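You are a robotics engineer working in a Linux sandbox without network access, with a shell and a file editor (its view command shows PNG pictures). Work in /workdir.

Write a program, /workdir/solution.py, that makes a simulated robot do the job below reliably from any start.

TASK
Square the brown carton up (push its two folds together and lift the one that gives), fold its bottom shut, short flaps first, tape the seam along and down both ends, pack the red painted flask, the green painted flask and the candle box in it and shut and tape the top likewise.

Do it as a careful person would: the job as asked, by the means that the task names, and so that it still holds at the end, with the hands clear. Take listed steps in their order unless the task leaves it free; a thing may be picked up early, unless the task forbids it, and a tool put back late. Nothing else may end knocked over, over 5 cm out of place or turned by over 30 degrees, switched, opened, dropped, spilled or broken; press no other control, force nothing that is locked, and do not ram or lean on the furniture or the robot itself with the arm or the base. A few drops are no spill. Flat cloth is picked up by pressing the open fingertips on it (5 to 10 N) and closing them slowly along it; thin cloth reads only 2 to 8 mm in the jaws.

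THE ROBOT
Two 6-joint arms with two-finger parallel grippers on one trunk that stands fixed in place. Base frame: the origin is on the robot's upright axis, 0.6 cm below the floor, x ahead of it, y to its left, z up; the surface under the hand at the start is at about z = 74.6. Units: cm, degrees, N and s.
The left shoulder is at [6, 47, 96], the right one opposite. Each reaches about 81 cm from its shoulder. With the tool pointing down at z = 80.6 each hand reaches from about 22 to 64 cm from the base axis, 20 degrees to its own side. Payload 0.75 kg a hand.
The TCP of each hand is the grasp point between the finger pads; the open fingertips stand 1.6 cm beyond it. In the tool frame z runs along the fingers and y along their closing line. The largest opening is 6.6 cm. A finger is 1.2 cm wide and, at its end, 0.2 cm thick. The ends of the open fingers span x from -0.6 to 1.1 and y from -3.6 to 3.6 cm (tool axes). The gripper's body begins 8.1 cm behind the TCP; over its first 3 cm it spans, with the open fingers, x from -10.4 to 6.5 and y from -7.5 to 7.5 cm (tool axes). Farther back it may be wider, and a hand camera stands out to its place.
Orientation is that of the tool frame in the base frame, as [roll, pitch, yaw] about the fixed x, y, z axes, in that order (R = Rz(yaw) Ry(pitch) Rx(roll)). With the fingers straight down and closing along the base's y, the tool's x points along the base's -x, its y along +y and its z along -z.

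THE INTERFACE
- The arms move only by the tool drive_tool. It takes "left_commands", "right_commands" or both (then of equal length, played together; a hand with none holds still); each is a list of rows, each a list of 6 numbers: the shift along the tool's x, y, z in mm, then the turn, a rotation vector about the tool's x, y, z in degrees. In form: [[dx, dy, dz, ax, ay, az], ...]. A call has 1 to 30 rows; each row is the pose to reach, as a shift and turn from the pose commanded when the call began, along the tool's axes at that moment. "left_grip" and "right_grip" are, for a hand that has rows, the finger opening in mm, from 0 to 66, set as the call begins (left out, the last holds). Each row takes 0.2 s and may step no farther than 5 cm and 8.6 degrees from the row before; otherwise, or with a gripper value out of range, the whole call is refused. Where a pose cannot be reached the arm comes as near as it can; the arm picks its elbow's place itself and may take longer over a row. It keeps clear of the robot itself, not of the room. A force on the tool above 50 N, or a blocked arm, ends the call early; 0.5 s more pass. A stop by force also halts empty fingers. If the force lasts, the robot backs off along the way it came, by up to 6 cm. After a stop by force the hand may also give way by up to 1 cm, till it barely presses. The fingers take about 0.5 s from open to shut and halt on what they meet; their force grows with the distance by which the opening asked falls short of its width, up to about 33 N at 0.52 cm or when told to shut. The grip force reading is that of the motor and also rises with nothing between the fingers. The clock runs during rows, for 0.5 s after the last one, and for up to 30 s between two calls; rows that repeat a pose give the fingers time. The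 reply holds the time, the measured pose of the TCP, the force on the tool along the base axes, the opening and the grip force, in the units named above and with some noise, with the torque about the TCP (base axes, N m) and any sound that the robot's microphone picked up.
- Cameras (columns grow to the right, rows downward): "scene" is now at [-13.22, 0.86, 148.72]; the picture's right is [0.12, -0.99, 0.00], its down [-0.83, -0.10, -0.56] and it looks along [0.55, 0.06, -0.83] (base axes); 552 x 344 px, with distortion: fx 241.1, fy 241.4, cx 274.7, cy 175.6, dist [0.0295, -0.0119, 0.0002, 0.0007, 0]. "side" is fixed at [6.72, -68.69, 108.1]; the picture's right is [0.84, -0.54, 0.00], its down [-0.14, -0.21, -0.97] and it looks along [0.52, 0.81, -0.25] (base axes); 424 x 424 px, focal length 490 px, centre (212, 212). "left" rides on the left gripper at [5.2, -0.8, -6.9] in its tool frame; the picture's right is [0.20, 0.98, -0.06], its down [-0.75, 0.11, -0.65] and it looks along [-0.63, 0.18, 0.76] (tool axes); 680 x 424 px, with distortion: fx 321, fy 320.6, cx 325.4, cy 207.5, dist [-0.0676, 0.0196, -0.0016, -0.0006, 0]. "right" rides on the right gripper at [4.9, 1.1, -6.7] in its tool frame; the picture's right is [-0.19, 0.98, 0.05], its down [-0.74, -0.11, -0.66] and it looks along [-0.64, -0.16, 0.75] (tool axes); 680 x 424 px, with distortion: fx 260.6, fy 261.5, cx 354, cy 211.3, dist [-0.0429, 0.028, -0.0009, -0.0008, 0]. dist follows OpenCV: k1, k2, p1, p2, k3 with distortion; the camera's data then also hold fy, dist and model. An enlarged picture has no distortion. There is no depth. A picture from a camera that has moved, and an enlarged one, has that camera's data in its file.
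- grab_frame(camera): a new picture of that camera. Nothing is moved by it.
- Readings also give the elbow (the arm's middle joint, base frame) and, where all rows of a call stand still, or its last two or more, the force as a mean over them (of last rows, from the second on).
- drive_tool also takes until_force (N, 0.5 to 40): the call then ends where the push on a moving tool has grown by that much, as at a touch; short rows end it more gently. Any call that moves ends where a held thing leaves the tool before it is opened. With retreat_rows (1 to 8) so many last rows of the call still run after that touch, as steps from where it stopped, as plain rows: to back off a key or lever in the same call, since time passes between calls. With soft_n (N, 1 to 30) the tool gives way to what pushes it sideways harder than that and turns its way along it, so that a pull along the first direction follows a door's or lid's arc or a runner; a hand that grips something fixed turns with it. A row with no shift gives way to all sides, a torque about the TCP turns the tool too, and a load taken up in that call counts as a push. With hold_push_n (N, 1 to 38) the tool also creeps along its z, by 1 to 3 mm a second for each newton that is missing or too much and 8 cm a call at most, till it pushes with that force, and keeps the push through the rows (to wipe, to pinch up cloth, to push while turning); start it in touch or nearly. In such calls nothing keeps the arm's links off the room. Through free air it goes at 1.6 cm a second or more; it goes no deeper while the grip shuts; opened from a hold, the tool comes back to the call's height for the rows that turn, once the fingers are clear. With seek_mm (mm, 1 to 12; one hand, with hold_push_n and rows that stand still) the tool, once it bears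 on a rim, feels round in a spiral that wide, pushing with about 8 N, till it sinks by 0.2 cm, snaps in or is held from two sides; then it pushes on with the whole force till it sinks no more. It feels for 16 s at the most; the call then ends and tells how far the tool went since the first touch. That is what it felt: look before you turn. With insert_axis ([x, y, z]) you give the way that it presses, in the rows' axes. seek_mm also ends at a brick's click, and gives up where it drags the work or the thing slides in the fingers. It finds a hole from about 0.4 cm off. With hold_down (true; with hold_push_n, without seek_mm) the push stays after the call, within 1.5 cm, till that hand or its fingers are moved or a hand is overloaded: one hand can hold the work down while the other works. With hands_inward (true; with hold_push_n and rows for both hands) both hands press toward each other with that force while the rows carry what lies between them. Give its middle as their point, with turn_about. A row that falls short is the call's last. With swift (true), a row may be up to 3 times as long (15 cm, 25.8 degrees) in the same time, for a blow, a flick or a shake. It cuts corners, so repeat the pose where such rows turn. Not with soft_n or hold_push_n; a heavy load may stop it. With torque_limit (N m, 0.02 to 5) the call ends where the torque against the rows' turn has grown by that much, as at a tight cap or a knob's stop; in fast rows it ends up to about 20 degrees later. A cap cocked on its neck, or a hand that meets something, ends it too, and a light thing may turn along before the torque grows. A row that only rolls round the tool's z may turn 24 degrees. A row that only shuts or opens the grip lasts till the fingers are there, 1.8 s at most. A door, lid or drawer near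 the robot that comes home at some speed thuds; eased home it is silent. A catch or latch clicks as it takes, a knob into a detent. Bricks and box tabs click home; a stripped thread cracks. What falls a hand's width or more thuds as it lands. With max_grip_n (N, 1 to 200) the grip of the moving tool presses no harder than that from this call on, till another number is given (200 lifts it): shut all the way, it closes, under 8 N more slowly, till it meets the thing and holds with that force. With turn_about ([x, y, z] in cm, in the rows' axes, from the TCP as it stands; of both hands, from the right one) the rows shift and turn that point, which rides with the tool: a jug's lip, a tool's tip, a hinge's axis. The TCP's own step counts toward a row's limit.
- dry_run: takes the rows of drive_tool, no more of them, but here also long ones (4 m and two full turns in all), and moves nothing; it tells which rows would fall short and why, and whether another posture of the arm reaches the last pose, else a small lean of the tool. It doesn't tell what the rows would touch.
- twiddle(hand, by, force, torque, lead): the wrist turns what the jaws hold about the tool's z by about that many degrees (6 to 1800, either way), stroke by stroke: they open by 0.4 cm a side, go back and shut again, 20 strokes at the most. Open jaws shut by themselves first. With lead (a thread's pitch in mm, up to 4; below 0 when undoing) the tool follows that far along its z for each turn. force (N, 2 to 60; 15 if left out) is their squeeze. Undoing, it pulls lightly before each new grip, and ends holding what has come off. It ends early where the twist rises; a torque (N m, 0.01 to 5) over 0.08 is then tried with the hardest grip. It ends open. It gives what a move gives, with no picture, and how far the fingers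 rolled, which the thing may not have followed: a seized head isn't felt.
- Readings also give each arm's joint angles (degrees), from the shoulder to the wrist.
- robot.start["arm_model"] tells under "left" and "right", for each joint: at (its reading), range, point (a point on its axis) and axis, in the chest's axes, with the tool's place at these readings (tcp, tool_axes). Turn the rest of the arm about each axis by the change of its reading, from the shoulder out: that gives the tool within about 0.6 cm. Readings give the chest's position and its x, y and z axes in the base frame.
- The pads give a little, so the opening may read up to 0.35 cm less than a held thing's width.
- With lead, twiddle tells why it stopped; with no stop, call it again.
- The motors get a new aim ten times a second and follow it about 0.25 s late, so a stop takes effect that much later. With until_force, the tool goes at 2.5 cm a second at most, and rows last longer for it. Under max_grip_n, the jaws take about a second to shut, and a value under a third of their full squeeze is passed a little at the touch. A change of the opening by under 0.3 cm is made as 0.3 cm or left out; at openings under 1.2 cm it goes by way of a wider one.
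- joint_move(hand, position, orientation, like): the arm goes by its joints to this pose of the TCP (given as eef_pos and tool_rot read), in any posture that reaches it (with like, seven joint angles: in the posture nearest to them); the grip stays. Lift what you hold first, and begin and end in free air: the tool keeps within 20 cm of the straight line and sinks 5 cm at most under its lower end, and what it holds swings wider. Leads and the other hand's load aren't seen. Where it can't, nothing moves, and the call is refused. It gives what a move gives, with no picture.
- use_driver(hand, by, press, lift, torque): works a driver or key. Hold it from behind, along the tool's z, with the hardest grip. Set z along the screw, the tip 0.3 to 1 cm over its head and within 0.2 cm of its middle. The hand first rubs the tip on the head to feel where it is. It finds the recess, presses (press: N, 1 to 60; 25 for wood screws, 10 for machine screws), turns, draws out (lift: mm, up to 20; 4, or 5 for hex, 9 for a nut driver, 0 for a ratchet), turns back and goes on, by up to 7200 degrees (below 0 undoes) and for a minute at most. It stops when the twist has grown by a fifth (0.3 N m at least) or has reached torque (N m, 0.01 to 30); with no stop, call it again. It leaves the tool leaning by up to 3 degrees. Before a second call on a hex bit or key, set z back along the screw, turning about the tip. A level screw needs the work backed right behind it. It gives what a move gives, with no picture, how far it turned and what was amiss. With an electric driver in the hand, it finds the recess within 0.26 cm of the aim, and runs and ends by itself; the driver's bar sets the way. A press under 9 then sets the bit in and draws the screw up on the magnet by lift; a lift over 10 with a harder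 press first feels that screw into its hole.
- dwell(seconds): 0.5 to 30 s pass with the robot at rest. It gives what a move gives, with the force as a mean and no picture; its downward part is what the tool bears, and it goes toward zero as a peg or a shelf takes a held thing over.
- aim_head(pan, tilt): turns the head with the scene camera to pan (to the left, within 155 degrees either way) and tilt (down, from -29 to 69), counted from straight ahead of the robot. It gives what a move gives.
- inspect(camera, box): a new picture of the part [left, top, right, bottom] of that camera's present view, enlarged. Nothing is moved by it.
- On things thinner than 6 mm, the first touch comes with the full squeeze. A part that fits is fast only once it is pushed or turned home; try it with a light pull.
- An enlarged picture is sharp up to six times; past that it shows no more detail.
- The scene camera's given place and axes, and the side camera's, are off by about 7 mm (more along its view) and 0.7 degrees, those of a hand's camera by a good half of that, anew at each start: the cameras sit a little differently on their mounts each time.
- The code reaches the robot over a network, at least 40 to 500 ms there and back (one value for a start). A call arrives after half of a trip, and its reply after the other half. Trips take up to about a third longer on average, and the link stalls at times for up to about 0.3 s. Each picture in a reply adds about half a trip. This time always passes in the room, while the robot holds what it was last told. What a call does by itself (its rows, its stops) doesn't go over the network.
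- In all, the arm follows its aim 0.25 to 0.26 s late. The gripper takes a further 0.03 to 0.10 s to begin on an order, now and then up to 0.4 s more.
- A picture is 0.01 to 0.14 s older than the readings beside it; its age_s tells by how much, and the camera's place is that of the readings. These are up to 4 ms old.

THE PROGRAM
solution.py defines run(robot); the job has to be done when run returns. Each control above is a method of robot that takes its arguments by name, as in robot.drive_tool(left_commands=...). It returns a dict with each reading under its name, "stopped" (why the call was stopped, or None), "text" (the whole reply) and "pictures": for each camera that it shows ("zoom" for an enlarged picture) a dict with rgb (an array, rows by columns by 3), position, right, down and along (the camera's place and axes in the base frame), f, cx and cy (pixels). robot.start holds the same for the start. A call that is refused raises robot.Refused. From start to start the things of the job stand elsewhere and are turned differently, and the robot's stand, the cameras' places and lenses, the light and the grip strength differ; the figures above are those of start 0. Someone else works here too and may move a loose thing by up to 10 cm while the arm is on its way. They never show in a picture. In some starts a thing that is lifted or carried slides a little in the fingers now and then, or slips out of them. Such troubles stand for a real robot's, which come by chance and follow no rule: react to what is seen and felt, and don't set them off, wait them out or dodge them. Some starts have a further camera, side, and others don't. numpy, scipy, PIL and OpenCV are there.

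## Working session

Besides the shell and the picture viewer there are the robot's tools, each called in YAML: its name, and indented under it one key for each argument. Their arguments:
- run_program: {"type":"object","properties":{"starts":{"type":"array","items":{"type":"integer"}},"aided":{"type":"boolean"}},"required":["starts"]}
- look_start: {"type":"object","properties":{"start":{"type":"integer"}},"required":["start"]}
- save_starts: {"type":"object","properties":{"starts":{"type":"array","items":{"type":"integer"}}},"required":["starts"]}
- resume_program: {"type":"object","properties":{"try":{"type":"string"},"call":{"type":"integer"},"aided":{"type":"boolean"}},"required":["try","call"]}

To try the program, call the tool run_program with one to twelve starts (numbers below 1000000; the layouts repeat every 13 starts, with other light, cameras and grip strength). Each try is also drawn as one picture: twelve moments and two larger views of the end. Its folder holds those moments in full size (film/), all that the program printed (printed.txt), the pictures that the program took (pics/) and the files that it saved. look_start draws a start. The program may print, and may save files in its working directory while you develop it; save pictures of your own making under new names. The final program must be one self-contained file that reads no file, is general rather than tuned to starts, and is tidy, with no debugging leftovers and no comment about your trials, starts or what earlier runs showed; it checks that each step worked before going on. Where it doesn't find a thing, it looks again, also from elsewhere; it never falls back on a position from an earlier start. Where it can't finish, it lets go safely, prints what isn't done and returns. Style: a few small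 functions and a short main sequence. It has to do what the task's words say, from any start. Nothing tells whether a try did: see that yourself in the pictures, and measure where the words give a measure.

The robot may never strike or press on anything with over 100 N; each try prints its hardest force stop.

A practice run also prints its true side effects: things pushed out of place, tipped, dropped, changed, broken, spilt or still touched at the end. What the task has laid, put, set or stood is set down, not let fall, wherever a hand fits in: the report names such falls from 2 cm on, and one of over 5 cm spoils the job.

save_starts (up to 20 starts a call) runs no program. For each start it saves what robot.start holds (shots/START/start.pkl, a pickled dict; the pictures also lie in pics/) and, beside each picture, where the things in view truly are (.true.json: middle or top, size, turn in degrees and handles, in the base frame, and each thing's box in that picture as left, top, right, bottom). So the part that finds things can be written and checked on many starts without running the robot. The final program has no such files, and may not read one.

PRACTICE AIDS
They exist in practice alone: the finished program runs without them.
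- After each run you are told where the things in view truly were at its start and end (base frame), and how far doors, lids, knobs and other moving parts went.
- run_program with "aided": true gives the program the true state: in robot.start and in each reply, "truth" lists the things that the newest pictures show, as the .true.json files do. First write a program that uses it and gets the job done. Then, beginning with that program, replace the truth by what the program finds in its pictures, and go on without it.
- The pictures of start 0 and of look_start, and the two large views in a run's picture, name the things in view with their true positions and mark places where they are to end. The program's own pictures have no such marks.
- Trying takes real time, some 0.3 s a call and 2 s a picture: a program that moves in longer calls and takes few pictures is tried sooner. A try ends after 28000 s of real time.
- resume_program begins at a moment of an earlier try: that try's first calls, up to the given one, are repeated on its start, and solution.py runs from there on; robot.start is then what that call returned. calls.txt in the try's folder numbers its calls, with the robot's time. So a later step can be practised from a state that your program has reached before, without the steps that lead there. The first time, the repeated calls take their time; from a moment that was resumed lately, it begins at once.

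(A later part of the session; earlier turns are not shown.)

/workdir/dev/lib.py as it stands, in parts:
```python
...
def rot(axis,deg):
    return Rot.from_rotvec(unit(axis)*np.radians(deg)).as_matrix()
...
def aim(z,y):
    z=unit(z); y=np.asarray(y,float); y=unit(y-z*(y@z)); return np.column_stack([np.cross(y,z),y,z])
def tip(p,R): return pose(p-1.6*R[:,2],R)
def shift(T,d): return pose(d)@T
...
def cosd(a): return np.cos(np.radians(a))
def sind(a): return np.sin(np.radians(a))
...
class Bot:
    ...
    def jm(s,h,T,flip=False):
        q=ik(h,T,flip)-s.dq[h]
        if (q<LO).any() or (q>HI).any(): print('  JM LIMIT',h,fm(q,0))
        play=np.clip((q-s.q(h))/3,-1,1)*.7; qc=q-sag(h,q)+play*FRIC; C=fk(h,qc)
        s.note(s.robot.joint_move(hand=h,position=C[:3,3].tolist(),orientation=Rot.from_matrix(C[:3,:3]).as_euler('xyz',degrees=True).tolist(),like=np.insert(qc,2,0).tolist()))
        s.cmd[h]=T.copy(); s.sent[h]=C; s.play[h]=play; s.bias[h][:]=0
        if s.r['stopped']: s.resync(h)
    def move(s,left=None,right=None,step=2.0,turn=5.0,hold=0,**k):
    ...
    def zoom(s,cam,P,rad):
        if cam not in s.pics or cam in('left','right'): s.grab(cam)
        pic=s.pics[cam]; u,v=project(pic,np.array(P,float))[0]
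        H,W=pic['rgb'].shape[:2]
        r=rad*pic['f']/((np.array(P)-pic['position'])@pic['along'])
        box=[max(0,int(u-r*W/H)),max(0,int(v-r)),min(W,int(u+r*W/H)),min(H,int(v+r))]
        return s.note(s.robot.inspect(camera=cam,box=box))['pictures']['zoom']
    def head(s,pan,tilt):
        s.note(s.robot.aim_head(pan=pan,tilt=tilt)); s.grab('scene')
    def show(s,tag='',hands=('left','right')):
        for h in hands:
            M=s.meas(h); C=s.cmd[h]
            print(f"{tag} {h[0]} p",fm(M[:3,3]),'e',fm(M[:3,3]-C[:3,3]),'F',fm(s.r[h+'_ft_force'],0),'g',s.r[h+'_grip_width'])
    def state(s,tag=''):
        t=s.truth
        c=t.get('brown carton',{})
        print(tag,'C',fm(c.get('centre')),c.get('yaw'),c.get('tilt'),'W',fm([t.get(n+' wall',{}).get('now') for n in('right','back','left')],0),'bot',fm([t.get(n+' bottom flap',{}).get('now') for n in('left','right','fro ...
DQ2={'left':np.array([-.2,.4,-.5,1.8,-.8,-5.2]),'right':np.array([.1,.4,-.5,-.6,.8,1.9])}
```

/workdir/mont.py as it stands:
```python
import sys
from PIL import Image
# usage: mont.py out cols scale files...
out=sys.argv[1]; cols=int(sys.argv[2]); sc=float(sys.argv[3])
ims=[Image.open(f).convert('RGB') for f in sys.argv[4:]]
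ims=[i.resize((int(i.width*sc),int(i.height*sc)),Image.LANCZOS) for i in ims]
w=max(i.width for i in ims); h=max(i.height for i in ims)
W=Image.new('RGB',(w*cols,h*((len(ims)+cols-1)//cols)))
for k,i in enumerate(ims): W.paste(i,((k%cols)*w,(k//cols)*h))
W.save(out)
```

View /tmp/a.png

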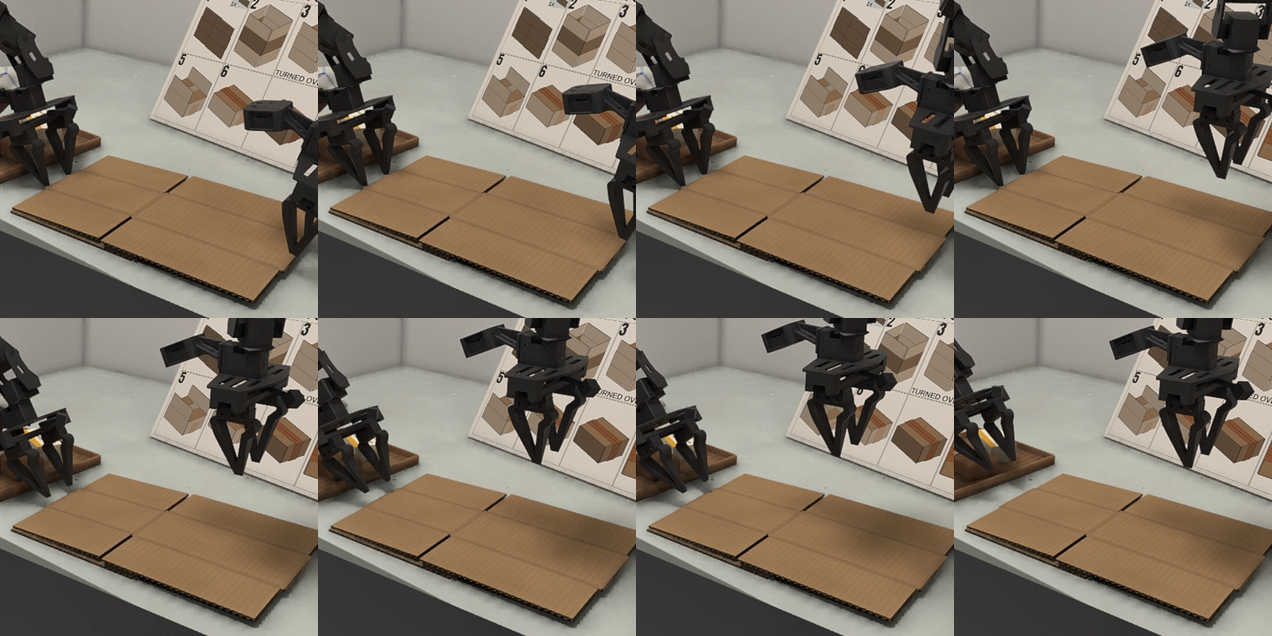

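```bash
cd /workdir && cat dev/lib.py && cat dev/e2.py && cat dev/gunlib.py && cat mk.sh last.sh
```

```text
import numpy as np, json, cv2
from scipy.spatial.transform import Rotation as Rot

def unit(v):
    v=np.asarray(v,float); return v/np.linalg.norm(v)
def rot(axis,deg):
    return Rot.from_rotvec(unit(axis)*np.radians(deg)).as_matrix()
def pose(p,R=np.eye(3)):
    T=np.eye(4); T[:3,:3]=R; T[:3,3]=p; return T
def aim(z,y):
    z=unit(z); y=np.asarray(y,float); y=unit(y-z*(y@z)); return np.column_stack([np.cross(y,z),y,z])
def tip(p,R): return pose(p-1.6*R[:,2],R)
def shift(T,d): return pose(d)@T
def about(p,axis,deg): R=rot(axis,deg); return pose(p-R@p,R)
def cosd(a): return np.cos(np.radians(a))
def sind(a): return np.sin(np.radians(a))
inv=np.linalg.inv
X,Y,Z=np.eye(3)
DOWN=aim(-Z,Y)
def project(pic,P):
    P=np.atleast_2d(P)-pic['position']
    z=P@pic['along']; x=P@pic['right']/z; y=P@pic['down']/z
    k1,k2,p1,p2,k3=pic.get('dist',[0]*5)
    r=x*x+y*y; k=1+k1*r+k2*r*r+k3*r**3
    return np.c_[pic['cx']+pic['f']*(x*k+2*p1*x*y+p2*(r+2*x*x)),pic['cy']+pic.get('fy',pic['f'])*(y*k+p1*(r+2*y*y)+2*p2*x*y)]
np.set_printoptions(precision=2,suppress=True,linewidth=200)
def fm(v,n=1): return ','.join('-' if x is None else f'{x:.{n}f}' for x in v) if v is not None else 'None'
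SG={'left':1,'right':-1}
LO=np.array([-175,-104,22,-175,-105,-175.]); HI=np.array([175,70,178,175,126,175.])
def fk(h,q,frames=False):
    sg=SG[h]
    S=np.array([6,47*sg,96.]); A=rot(Z,-sg*q[0]); E=S+30.58*(A@rot(Y,q[1]+11.25))[:,2]
    C=A@rot(Y,q[1]+q[2]); W=E+30*C[:,2]; D=C@rot(Z,-sg*q[3]); G=D@rot(Y,q[4])@rot(Z,-sg*q[5])
    T=pose(W+20*G[:,2],G)
    if frames: return T,[(S,-sg*Z),(S,A[:,1]),(E,A[:,1]),(W,-sg*C[:,2]),(W,D[:,1]),(W,-sg*G[:,2])]
    return T
def ik(h,T,flip=False):
    sg=SG[h]
    w=T[:3,3]-20.0*T[:3,2]-np.array([6,47*sg,96.])
    az=np.degrees(np.arctan2(w[1],w[0])); r=np.hypot(w[0],w[1]); d=min(np.linalg.norm(w),60.57)
    a,c=30.58,30.0
    up=np.degrees(np.arctan2(r,w[2])-np.arccos((a*a+d*d-c*c)/(2*a*d)))
    el=180-np.degrees(np.arccos((a*a+c*c-d*d)/(2*a*c)))
    M=(rot(Z,az)@rot(Y,up+el)).T@T[:3,:3]
    q5,q6,q7=np.degrees([np.arctan2(M[1,2],M[0,2]),np.arccos(np.clip(M[2,2],-1,1)),np.arctan2(M[2,1],-M[2,0])])
    if flip: q5,q6,q7=(q5+360)%360-180,-q6,(q7+360)%360-180
    return np.array([-az*sg,up-11.25,el+11.25,-sg*q5,q6,-sg*q7])
FRIC=np.array([.12,.84,.52,.27,.27,.25]); SAG=np.array([0,.6,.45,.65,.4,0])
def sag(h,q):
    T,F=fk(h,q,True); m=(T[:3,3]+F[3][0])/2
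    return SAG*np.array([np.cross((m if j<3 else T[:3,3])-o,-Z)@a/30 for j,(o,a) in enumerate(F)])
class Bot:
    def __init__(s,robot,dq=None):
        s.robot=robot; s.r=robot.start; s.truth={}; s.pics=dict(robot.start.get('pictures',{})); s.note(robot.start)
        if 'left_eef_pos' not in robot.start: s.note(robot.dwell(seconds=0.5))
        s.dq=dq or {h:np.zeros(6) for h in SG}
        s.play={h:np.zeros(6) for h in SG}; s.bias={h:np.zeros(6) for h in SG}; s.sent={}; s.cmd={}
        for h in SG: s.resync(h)
    def q(s,h):
        j=np.delete(s.r[h+'_joint angles'],2); return j
    def resync(s,h):
        q=s.q(h); s.cmd[h]=s.meas(h); s.sent[h]=fk(h,q-sag(h,q)+s.bias[h]); s.play[h][:]=0
    def note(s,r):
        if 'left_eef_pos' in r: s.r=r
        for t in r.get('truth') or []: s.truth[t['name'].replace('brown carton ','')]=t
        s.pics.update(r.get('pictures',{}))
        if r.get('stopped'): print('  STOPPED',r['stopped'])
        for l in r['text'].split('\n'):
            if not l.startswith(('time_s','left_','right_','chest','head pan','left joints','right joints')) and 'of its own' not in l and l.strip() not in('','taken'): print('  TXT',l[:200])
        return r
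    def meas(s,h): return fk(h,s.q(h)+s.dq[h])
    def jm(s,h,T,flip=False):
        q=ik(h,T,flip)-s.dq[h]
        if (q<LO).any() or (q>HI).any(): print('  JM LIMIT',h,fm(q,0))
        play=np.clip((q-s.q(h))/3,-1,1)*.7; qc=q-sag(h,q)+play*FRIC; C=fk(h,qc)
        s.note(s.robot.joint_move(hand=h,position=C[:3,3].tolist(),orientation=Rot.from_matrix(C[:3,:3]).as_euler('xyz',degrees=True).tolist(),like=np.insert(qc,2,0).tolist()))
        s.cmd[h]=T.copy(); s.sent[h]=C; s.play[h]=play; s.bias[h][:]=0
        if s.r['stopped']: s.resync(h)
    def move(s,left=None,right=None,step=2.0,turn=5.0,hold=0,**k):
        ways={h:([w] if isinstance(w,np.ndarray) and w.ndim==2 else list(w)) for h,w in(('left',left),('right',right)) if w is not None}
        n=max(len(w) for w in ways.values())
        rows={h:[] for h in ways}; last={h:s.cmd[h] for h in ways}
        for i in range(n):
            tg={h:w[min(i,len(w)-1)] for h,w in ways.items()}
            dv={h:(tg[h][:3,3]-last[h][:3,3],Rot.from_matrix(last[h][:3,:3].T@tg[h][:3,:3]).as_rotvec()) for h in ways}
            m=int(max(1,*[np.ceil(max(np.linalg.norm(d)/step,np.degrees(np.linalg.norm(v))/turn)-1e-6) for d,v in dv.values()]))
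            for h in ways:
                for j in range(1,m+1):
                    rows[h].append(pose(last[h][:3,3]+dv[h][0]*j/m,last[h][:3,:3]@Rot.from_rotvec(dv[h][1]*j/m).as_matrix()))
            last=tg
        sent={}
        for h in ways:
            rows[h]+=[rows[h][-1]]*hold; flip=s.q(h)[4]<0; sent[h]=[]
            q0=ik(h,s.cmd[h],flip)-s.dq[h]; warned=False
            for T in rows[h]:
                q=ik(h,T,flip)-s.dq[h]
                if ((q<LO).any() or (q>HI).any() or abs(q-q0).max()>30) and not warned: print('  LIMIT',h,fm(q,0),fm(q0,0)); warned=True
                s.play[h]=np.clip(s.play[h]+np.clip((q-q0)/.1,-1.4,1.4),-1,1); q0=q
                sent[h].append(fk(h,q-sag(h,q)+s.play[h]*FRIC+s.bias[h]))
        N=len(rows[h])
        for a in range(0,N,30):
            args=dict(k)
            for h in ways:
                I=inv(s.sent[h])
                args[h+'_commands']=[np.r_[(I@T)[:3,3]*10,Rot.from_matrix((I@T)[:3,:3]).as_rotvec(degrees=True)].tolist() for T in sent[h][a:a+30]]
            r=s.note(s.robot.drive_tool(**args))
            if r['stopped']:
                for h in ways: s.resync(h)
                return r
            for h in ways: s.cmd[h]=rows[h][a:a+30][-1]; s.sent[h]=sent[h][a:a+30][-1]
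        return r
    def settle(s,*hands,n=2):
        for i in range(n):
            for h in hands:
                e=ik(h,s.cmd[h],s.q(h)[4]<0)-s.dq[h]-s.q(h); s.bias[h]+=np.clip(e,-1.5,1.5)
            s.move(**{h:s.cmd[h] for h in hands})
    def grip(s,h,mm,n=4,**k):
        return s.move(**{h:s.cmd[h],h+'_grip':mm},hold=n-1,**k)
    def grab(s,cam):
        return s.note(s.robot.grab_frame(camera=cam))['pictures'][cam]
    def zoom(s,cam,P,rad):
        if cam not in s.pics or cam in('left','right'): s.grab(cam)
        pic=s.pics[cam]; u,v=project(pic,np.array(P,float))[0]
        H,W=pic['rgb'].shape[:2]
        r=rad*pic['f']/((np.array(P)-pic['position'])@pic['along'])
        box=[max(0,int(u-r*W/H)),max(0,int(v-r)),min(W,int(u+r*W/H)),min(H,int(v+r))]
        return s.note(s.robot.inspect(camera=cam,box=box))['pictures']['zoom']
    def head(s,pan,tilt):
        s.note(s.robot.aim_head(pan=pan,tilt=tilt)); s.grab('scene')
    def show(s,tag='',hands=('left','right')):
        for h in hands:
            M=s.meas(h); C=s.cmd[h]
            print(f"{tag} {h[0]} p",fm(M[:3,3]),'e',fm(M[:3,3]-C[:3,3]),'F',fm(s.r[h+'_ft_force'],0),'g',s.r[h+'_grip_width'])
    def state(s,tag=''):
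        t=s.truth
        c=t.get('brown carton',{})
        print(tag,'C',fm(c.get('centre')),c.get('yaw'),c.get('tilt'),'W',fm([t.get(n+' wall',{}).get('now') for n in('right','back','left')],0),'bot',fm([t.get(n+' bottom flap',{}).get('now') for n in('left','right','front','back')],0),'top',fm([t.get(n+' top flap',{}).get('now') for n in('left','right','front','back')],0))
DQ2={'left':np.array([-.2,.4,-.5,1.8,-.8,-5.2]),'right':np.array([.1,.4,-.5,-.6,.8,1.9])}
def run(robot):
    b=Bot(robot,DQ2)
    t=b.truth['brown carton']; c=np.array(t['centre']); c[2]=t['foot_top_z'][0]
    u=rot(Z,t['yaw'])@X; v=np.cross(Z,u)
    P=lambda a,bb,z: c+a*u+bb*v+z*Z
    b.head(0,52)
    RL=lambda a:aim(u*sind(a)-Z*cosd(a),-v); RR=lambda a:aim(-u*sind(a)-Z*cosd(a),-v)
    b.jm('left',tip(P(-12,0,15),RL(20))); b.jm('right',tip(P(27.5,0,15),RR(18)))
    b.move(left=tip(P(-11.3,0,3),RL(20)),right=tip(P(27,0,3),RR(18)),left_grip=50,right_grip=50)
    b.move(left=tip(P(-11.3,0,.35),RL(20)),right=tip(P(27,0,.7),RR(18)),step=.5); b.show()
    b.move(right=tip(P(23.7,0,.7),RR(18)),step=.5); b.show()
    def look(tag): b.zoom('side',P(5,0,8),21); b.state(tag)
    def R(a,ex): return tip(P(10.9+15*cosd(a)+ex+min(a,45)/60,0,.7+15*sind(a)-min(a,45)/20),RR(max(18-a*.4,0)))
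    def L(a): k=np.clip((a-55)/25,0,1); return tip(P(-11.3+k*.3,0,.35+2*k),RL(20+18*k))
    for a in(8,20,35,55,70,80,90):
        b.move(right=R(a,-2 if a<10 else -.5),left=L(a),step=.5); b.show(a)
        look(a)
    b.move(right=shift(R(90,0),4*u),left=shift(L(90),-2*u+3*Z),step=1)
    look('rel')
def gun(b,tag):
    g=b.truth['red tape gun']; M=inv(b.meas('right')@inv(GRIP))
    c=(M@np.r_[g['centre'],1])[:3]; h=(M@np.r_[g['handles'][0],1])[:3]
    print(tag,'gun tilt',g['tilt'],'slip c',fm(c),'h',fm(h-[-9.3,-1.87,0]),'e',fm(b.meas('right')[:3,3]-b.cmd['right'][:3,3]),'F',fm(b.r['right_ft_force'],0),'T',fm(b.r['right_wrist_torque'],1),'g',b.r['right_grip_width'])
GRIP=pose([-4.6,-1.87,.4],rot(Y,-27)@DOWN)
ROLLER=np.array([14.15,-5.05,0])
def pick_gun(b,c,yaw):
    G=pose(c,rot(Z,yaw))@GRIP
    b.jm('right',shift(G,12*Z))
    b.move(right=shift(G,2*Z),right_grip=50); b.move(right=shift(G,.3*Z),step=.7)
    b.grip('right',0)
    b.move(right=shift(G,15*Z),step=1); b.grab('right'); gun(b,'lift')
def at(p,lean=0,d=-X):
    R=rot(np.cross(Z,d),lean)@np.c_[-Z,-d,np.cross(Z,d)]
    return pose(np.array(p,float)-R@ROLLER,R)@GRIP
#!/bin/bash
# mk.sh exp.py : solution.py = lib + experiment
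cat /workdir/dev/lib.py "$@" > /workdir/solution.py; python3 -m py_compile /workdir/solution.py
#!/bin/bash
# last.sh cols scale [glob]: montage of newest run's pictures into /tmp/a.png
d=$(ls -d /workdir/runs/* | sort -V | tail -1)
python3 /workdir/mont.py /tmp/a.png $1 $2 $(ls $d/pics/${3:-*zoom.png} | sort -V)
```

View /workdir/start0/pics/000_scene.png

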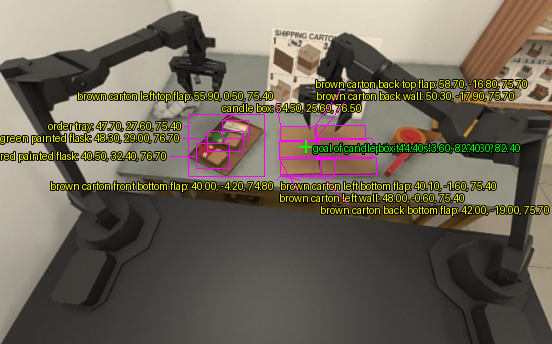

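```bash
cd /workdir && cat > dev/e2.py <<'EOF'
def run(robot):
    b=Bot(robot,DQ2)
    t=b.truth['brown carton']; c=np.array(t['centre']); c[2]=t['foot_top_z'][0]
    u=rot(Z,t['yaw'])@X; v=np.cross(Z,u)
    P=lambda a,bb,z: c+a*u+bb*v+z*Z
    b.head(0,52)
    RL=lambda a:aim(u*sind(a)-Z*cosd(a),-v); RR=lambda a:aim(-u*sind(a)-Z*cosd(a),-v)
    b.jm('left',tip(P(-12,0,15),RL(20))); b.jm('right',tip(P(27.5,0,15),RR(26)))
    b.move(left=tip(P(-11.3,0,3),RL(20)),right=tip(P(27,0,3),RR(26)),left_grip=50,right_grip=50)
    b.move(left=tip(P(-11.3,0,.35),RL(20)),right=tip(P(27,0,.7),RR(26)),step=.5); b.show()
    b.move(right=tip(P(23.7,0,.7),RR(26)),step=.5); b.show()
    def look(tag): b.zoom('side',P(5,0,8),21); b.state(tag)
    def R(a,ex): return tip(P(10.9+15*cosd(a)+ex+min(a,45)/60,0,.7+15*sind(a)-min(a,45)/20),RR(np.interp(a,[0,20,50],[26,24,0])))
    def L(a): k=np.clip((a-55)/25,0,1); return tip(P(-11.3+k*.3,0,.35+2*k),RL(20+18*k))
    for a in(8,20,35,55,70,80,90):
        b.move(right=R(a,-2 if a<25 else -.8),left=L(a),step=.5); b.show(a)
        look(a)
    b.move(right=shift(R(90,0),4*u),left=shift(L(90),-2*u+3*Z),step=1)
    look('rel')
EOF
./mk.sh dev/e2.py
```

```text
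(no output)
```

run_program:
  starts: [2]
  aided: true

```text
start 2: the program ran to its end; ended at 30 s after 23 calls; force stops 0; side effects: none; picture: runs/013_start2/film.png
truly, at the start (base frame, cm): brown carton middle [45.2, -2.1, 75.1], turned -90.0 degrees; red painted flask middle [49.3, 22.9, 77.1], turned 73.0 degrees; brown carton inside top [41.2, -2.1, 82.8], turned -90.0 degrees; green painted flask middle [41.1, 27.8, 77.1], turned -84.0 degrees; candle box middle [57.5, 23.0, 77.0], turned -122.0 degrees; order tray middle [49.0, 24.3, 75.8], turned -99.0 degrees; brown carton back bottom flap middle [36.7, -17.1, 76.0], turned to 0.0 degrees (shut 90.0, open 0.0); brown carton front bottom flap middle [36.8, -2.1, 75.1], turned to 0.0 degrees (shut 90.0, open 0.0); brown carton left bottom flap middle [37.2, 0.4, 75.8], turned to 0.0 degrees (shut 90.0, open 0.0); brown carton right bottom flap middle [37.1, -19.6, 75.4], turned to -0.0 degrees (shut 90.0, open 0.0); brown carton back wall middle [45.1, -17.1, 76.0], turned to 178.0 degrees (shut 90.0, open 0.0); brown carton left wall middle [45.2, 0.4, 75.8], turned to 2.0 degrees (shut 90.0, open 0.0); brown carton back top flap middle [53.5, -17.2, 76.0], turned to 0.0 degrees (shut 90.0, open 0.0); brown carton left top flap middle [53.2, 0.3, 75.8], turned to 0.0 degrees (shut 90.0, open 0.0); brown carton front top flap middle [53.6, -2.2, 75.1], turned to 0.0 degrees (shut 90.0, open 0.0); checked cloth middle [71.2, 49.9, 77.0], its own corners [[78.0, 49.3, 78.0], [76.5, 41.9, 75.1], [77.1, 43.8, 77.8], [67.5, 60.9, 75.0]], 22% lying open
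truly, at the end (base frame, cm): brown carton middle [45.4, -1.1, 75.1], turned -90.0 degrees; red painted flask middle [49.3, 22.9, 77.1], turned 73.0 degrees; brown carton inside top [41.5, -1.1, 82.8], turned -90.0 degrees; green painted flask middle [41.1, 27.8, 77.1], turned -84.0 degrees; candle box middle [57.5, 23.0, 77.0], turned -122.0 degrees; brown carton left wall middle [45.4, 1.4, 75.8], turned to 2.0 degrees (shut 90.0, open 0.0); brown carton back wall middle [45.4, -16.1, 76.0], turned to 178.0 degrees (shut 90.0, open 0.0); order tray middle [49.0, 24.3, 75.8], turned -99.0 degrees; brown carton left bottom flap middle [37.4, 1.4, 75.8], turned to 0.0 degrees (shut 90.0, open 0.0); brown carton right wall middle [45.5, -18.7, 75.4], turned to 2.0 degrees (shut 90.0, open 0.0); brown carton left top flap middle [53.4, 1.4, 75.8], turned to 0.0 degrees (shut 90.0, open 0.0); brown carton back bottom flap middle [37.1, -16.1, 76.0], turned to 0.1 degrees (shut 90.0, open 0.0); brown carton back top flap middle [53.8, -16.1, 76.0], turned to 0.1 degrees (shut 90.0, open 0.0); brown carton right bottom flap middle [37.5, -18.7, 75.4], turned to -0.1 degrees (shut 90.0, open 0.0); brown carton right top flap middle [53.4, -18.6, 75.4], turned to -0.1 degrees (shut 90.0, open 0.0); brown carton front bottom flap middle [37.0, -1.1, 75.1], turned to 0.0 degrees (shut 90.0, open 0.0)
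truly, parts that move: brown carton back bottom flap turns from 90 (shut) to 0 (open) degrees: 0 at the start, 0 to 0.1 on the way, 0.1 at the end; brown carton front bottom flap turns from 90 (shut) to 0 (open) degrees: 0 at the start, 0 to 0 on the way, 0 at the end; brown carton left bottom flap turns from 90 (shut) to 0 (open) degrees: 0 at the start, 0 to 0 on the way, 0 at the end; brown carton right bottom flap turns from 90 (shut) to 0 (open) degrees: -0 at the start, -0.1 to -0 on the way, -0.1 at the end; brown carton back wall turns from 90 (shut) to 0 (open) degrees: 178 at the start, 178 to 178 on the way, 178 at the end; brown carton left wall turns from 90 (shut) to 0 (open) degrees: 2 at the start, 2 to 2 on the way, 2 at the end; brown carton back top flap turns from 90 (shut) to 0 (open) degrees: 0 at the start, 0 to 0.1 on the way, 0.1 at the end; brown carton left top flap turns from 90 (shut) to 0 (open) degrees: 0 at the start, 0 to 0 on the way, 0 at the end
 l p 45.0,9.8,76.6 e -0.2,0.1,-0.2 F 2,0,2 g 5.0
 r p 44.8,-29.9,76.7 e -0.4,-0.1,-0.3 F -3,-2,6 g 5.0
 l p 45.1,9.9,76.6 e -0.1,0.1,-0.2 F 1,2,4 g 5.0
 r p 45.5,-27.1,76.8 e 0.3,-0.6,-0.3 F -6,-4,2 g 5.0
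8 l p 45.1,9.9,76.6 e -0.1,0.1,-0.2 F 1,0,4 g 5.0
8 r p 45.4,-26.7,78.7 e 0.2,-0.0,0.0 F 2,-1,-6 g 5.0
8 C 45.5,-1.1,75.1 -90.0 0 W 2,178,2 bot 0,-0,0,0 top 0,-,-0,0
20 l p 45.1,9.9,76.6 e -0.1,0.1,-0.2 F 0,-0,3 g 5.0
20 r p 45.2,-26.3,81.1 e -0.0,-0.2,-0.1 F 0,-0,-5 g 5.0
20 C 45.5,-1.1,75.1 -90.0 0 W 2,178,2 bot 0,-0,0,0 top 0,-0,-0,0
35 l p 45.1,9.9,76.6 e -0.1,0.1,-0.2 F 0,-0,5 g 5.0
35 r p 45.3,-25.5,84.0 e 0.1,-0.1,-0.0 F 0,-0,-4 g 5.0
35 C 45.5,-1.1,75.1 -90.0 0 W 2,178,2 bot 0,-0,0,0 top 0,-0,-0,0
55 l p 45.1,9.9,76.6 e -0.1,0.1,-0.2 F 1,-0,2 g 5.0
55 r p 45.3,-21.7,87.1 e 0.1,-0.1,-0.1 F -6,-5,-0 g 5.0
55 C 45.5,-1.1,75.1 -90.0 0 W 2,178,2 bot 0,-0,0,0 top 0,-0,-0,0
70 l p 45.0,9.8,77.5 e -0.2,-0.0,-0.3 F 6,-4,-5 g 5.0
70 r p 45.2,-18.2,88.8 e 0.0,-0.1,-0.3 F -7,-5,-1 g 5.0
70 C 45.4,-1.1,75.1 -90.0 0 W 2,178,2 bot 0,-0,0,0 top 0,-0,0,0
80 l p 45.1,9.9,78.2 e -0.1,-0.0,-0.3 F 6,-5,-5 g 5.0
80 r p 45.2,-15.6,89.6 e -0.0,-0.1,-0.2 F -7,-6,-0 g 5.0
80 C 45.4,-1.1,75.1 -90.0 0 W 2,178,2 bot 0,-0,0,0 top 0,-0,0,0
90 l p 45.0,9.9,78.2 e -0.2,-0.0,-0.3 F 8,-5,-6 g 5.0
90 r p 45.3,-13.1,89.9 e 0.1,-0.1,-0.0 F -8,-7,-1 g 5.0
90 C 45.4,-1.1,75.1 -90.0 0 W 2,178,2 bot 0,-0,0,0 top 0,-0,0,0
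rel C 45.4,-1.1,75.1 -90.0 0 W 2,178,2 bot 0,-0,0,0 top 0,-0,0,0
```

```bash
cd /workdir && cat > dev/e2.py <<'EOF'
def run(robot):
    b=Bot(robot,DQ2)
    t=b.truth['brown carton']; c=np.array(t['centre']); c[2]=t['foot_top_z'][0]
    u=rot(Z,t['yaw'])@X; v=np.cross(Z,u)
    P=lambda a,bb,z: c+a*u+bb*v+z*Z
    b.head(0,52)
    RL=lambda a:aim(u*sind(a)-Z*cosd(a),-v); RR=lambda a:aim(-u*sind(a)-Z*cosd(a),-v)
    b.jm('left',tip(P(-12,0,15),RL(20))); b.jm('right',tip(P(27.5,0,15),RR(26)))
    b.move(left=tip(P(-11.3,0,3),RL(20)),right=tip(P(27,0,3),RR(26)),left_grip=50,right_grip=50)
    b.move(left=tip(P(-11.3,0,.35),RL(20)),right=tip(P(27,0,.7),RR(26)),step=.5); b.show()
    b.move(right=tip(P(22.7,0,.7),RR(26)),step=.5); b.show()
    def look(tag): b.zoom('side',P(5,0,8),21); b.state(tag)
    def R(a,ex): return tip(P(9.8+15*cosd(a)+ex+min(a,45)/60,0,.7+15*sind(a)-min(a,45)/20),RR(np.interp(a,[0,20,50],[26,24,0])))
    def L(a): k=np.clip((a-55)/25,0,1); return tip(P(-11.3+k*.3,0,.35+2*k),RL(20+18*k))
    look(0)
    for a in(8,20,35,55,70,80,90):
        b.move(right=R(a,-2 if a<25 else -.8),left=L(a),step=.5); b.show(a)
        look(a)
    b.move(right=shift(R(90,0),4*u),left=shift(L(90),-2*u+3*Z),step=1)
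    look('rel')
EOF
./mk.sh dev/e2.py
```

```text
(no output)
```

run_program:
  starts: [2]
  aided: true

```text
start 2: the program ran to its end; ended at 30 s after 24 calls; force stops 0; side effects: carton left is still touched; carton back is still touched; picture: runs/014_start2/film.png
truly, at the start (base frame, cm): brown carton middle [45.2, -2.1, 75.1], turned -90.0 degrees; red painted flask middle [49.3, 22.9, 77.1], turned 73.0 degrees; brown carton inside top [41.2, -2.1, 82.8], turned -90.0 degrees; green painted flask middle [41.1, 27.8, 77.1], turned -84.0 degrees; candle box middle [57.5, 23.0, 77.0], turned -122.0 degrees; order tray middle [49.0, 24.3, 75.8], turned -99.0 degrees; brown carton back bottom flap middle [36.7, -17.1, 76.0], turned to 0.0 degrees (shut 90.0, open 0.0); brown carton front bottom flap middle [36.8, -2.1, 75.1], turned to 0.0 degrees (shut 90.0, open 0.0); brown carton left bottom flap middle [37.2, 0.4, 75.8], turned to 0.0 degrees (shut 90.0, open 0.0); brown carton right bottom flap middle [37.1, -19.6, 75.4], turned to -0.0 degrees (shut 90.0, open 0.0); brown carton back wall middle [45.1, -17.1, 76.0], turned to 178.0 degrees (shut 90.0, open 0.0); brown carton left wall middle [45.2, 0.4, 75.8], turned to 2.0 degrees (shut 90.0, open 0.0); brown carton back top flap middle [53.5, -17.2, 76.0], turned to 0.0 degrees (shut 90.0, open 0.0); brown carton left top flap middle [53.2, 0.3, 75.8], turned to 0.0 degrees (shut 90.0, open 0.0); brown carton front top flap middle [53.6, -2.2, 75.1], turned to 0.0 degrees (shut 90.0, open 0.0); checked cloth middle [71.2, 49.9, 77.0], its own corners [[78.0, 49.3, 78.0], [76.5, 41.9, 75.1], [77.1, 43.8, 77.8], [67.5, 60.9, 75.0]], 22% lying open
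truly, at the end (base frame, cm): brown carton middle [45.0, 1.2, 77.9], turned -90.0 degrees; red painted flask middle [49.3, 22.9, 77.1], turned 73.0 degrees; brown carton inside top [41.1, -0.7, 85.3], turned -90.0 degrees; green painted flask middle [41.1, 27.8, 77.1], turned -84.0 degrees; candle box middle [57.5, 23.0, 77.0], turned -122.0 degrees; brown carton left wall middle [45.0, 7.0, 87.0], turned to 72.6 degrees (shut 90.0, open 0.0); brown carton right wall middle [45.1, -12.7, 81.8], turned to 72.6 degrees (shut 90.0, open 0.0); brown carton back wall middle [45.0, -6.8, 90.9], turned to 107.4 degrees (shut 90.0, open 0.0); brown carton left bottom flap middle [37.0, 7.0, 87.0], turned to 0.0 degrees (shut 90.0, open 0.0); brown carton left top flap middle [53.0, 7.0, 87.1], turned to 0.0 degrees (shut 90.0, open 0.0); brown carton right top flap middle [53.1, -12.6, 81.8], turned to -0.0 degrees (shut 90.0, open 0.0); brown carton right bottom flap middle [37.1, -12.7, 81.7], turned to -0.0 degrees (shut 90.0, open 0.0); brown carton back top flap middle [53.4, -6.8, 90.9], turned to 0.0 degrees (shut 90.0, open 0.0); brown carton back bottom flap middle [36.7, -6.9, 90.9], turned to 0.0 degrees (shut 90.0, open 0.0); order tray middle [49.0, 24.3, 75.8], turned -99.0 degrees; brown carton front bottom flap middle [36.7, 1.2, 77.9], turned to 0.2 degrees (shut 90.0, open 0.0)
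truly, parts that move: brown carton back bottom flap turns from 90 (shut) to 0 (open) degrees: 0 at the start, 0 to 0 on the way, 0 at the end; brown carton front bottom flap turns from 90 (shut) to 0 (open) degrees: 0 at the start, 0 to 0.2 on the way, 0.2 at the end; brown carton left bottom flap turns from 90 (shut) to 0 (open) degrees: 0 at the start, 0 to 0 on the way, 0 at the end; brown carton right bottom flap turns from 90 (shut) to 0 (open) degrees: -0 at the start, -0 to -0 on the way, -0 at the end; brown carton back wall turns from 90 (shut) to 0 (open) degrees: 178 at the start, 92.4 to 178 on the way, 107.4 at the end; brown carton left wall turns from 90 (shut) to 0 (open) degrees: 2 at the start, 2 to 87.6 on the way, 72.6 at the end; brown carton back top flap turns from 90 (shut) to 0 (open) degrees: 0 at the start, 0 to 0 on the way, 0 at the end; brown carton left top flap turns from 90 (shut) to 0 (open) degrees: 0 at the start, 0 to 0 on the way, 0 at the end
 l p 45.0,9.8,76.5 e -0.2,0.1,-0.3 F -0,0,2 g 5.0
 r p 44.9,-29.9,76.7 e -0.3,-0.1,-0.4 F -1,-1,3 g 5.0
 l p 45.4,10.3,76.5 e 0.2,0.6,-0.3 F 0,4,4 g 5.0
 r p 45.6,-26.7,76.7 e 0.4,-1.2,-0.3 F -5,-8,3 g 5.0
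0 C 45.3,-0.7,75.1 -90.0 0 W 2,178,2 bot 0,-0,0,0 top 0,-,0,0
8 l p 45.5,10.4,76.5 e 0.3,0.7,-0.3 F 1,3,4 g 5.0
8 r p 45.6,-26.6,78.5 e 0.4,-1.0,-0.2 F -1,-5,-6 g 5.0
8 C 45.3,-0.7,75.5 -90.0 2 W 2,178,2 bot 0,-0,0,0 top 0,-,0,0
20 l p 45.5,10.4,76.5 e 0.3,0.7,-0.3 F 0,3,3 g 5.0
20 r p 45.6,-26.3,81.0 e 0.4,-1.3,-0.2 F 1,-4,-5 g 5.0
20 C 45.3,-0.6,76.2 -90.0 6 W 2,178,2 bot 0,-0,0,0 top 0,-,0,0
35 l p 45.5,10.5,76.4 e 0.3,0.8,-0.3 F 0,3,2 g 5.0
35 r p 45.6,-25.5,83.9 e 0.4,-1.2,-0.1 F -0,-4,-4 g 5.0
35 C 45.3,-0.5,77.0 -90.0 11 W 2,178,2 bot 0,-0,0,0 top 0,-,0,0
55 l p 46.0,11.2,76.2 e 0.8,1.5,-0.6 F -1,7,3 g 5.0
55 r p 46.8,-23.6,87.0 e 1.6,-3.2,-0.2 F -7,-15,3 g 5.0
55 C 46.1,0.5,77.8 -89.0 16 W 3,177,3 bot 0,-0,0,0 top 0,-,0,0
70 l p 45.9,11.4,76.9 e 0.7,1.6,-1.0 F 8,0,-7 g 5.0
70 r p 46.2,-18.6,89.3 e 1.0,-1.6,0.3 F -7,-12,6 g 5.04
70 C 45.8,0.0,75.6 -89.0 3 W 59,121,59 bot 0,-0,0,0 top 0,-0,0,0
80 l p 46.0,11.4,77.7 e 0.8,1.5,-0.8 F 7,1,-6 g 5.0
80 r p 46.4,-15.9,90.7 e 1.2,-1.4,1.0 F -7,-12,12 g 5.04
80 C 46.0,0.0,76.1 -89.0 6 W 74,106,74 bot 0,-0,0,0 top 0,-0,0,0
90 l p 46.0,11.4,77.7 e 0.8,1.5,-0.8 F 7,0,-6 g 5.0
90 r p 46.4,-12.7,91.6 e 1.2,-0.8,1.6 F -6,-8,16 g 5.0
90 C 46.0,0.0,76.2 -89.0 6 W 88,92,88 bot 0,-0,0,0 top 0,-0,0,0
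rel C 45.0,1.2,77.9 -90.0 15 W 73,107,73 bot 0,-0,0,0 top 0,-0,0,0
```

```bash
cd /workdir && ./last.sh 3 1
```

```text
(no output)
```

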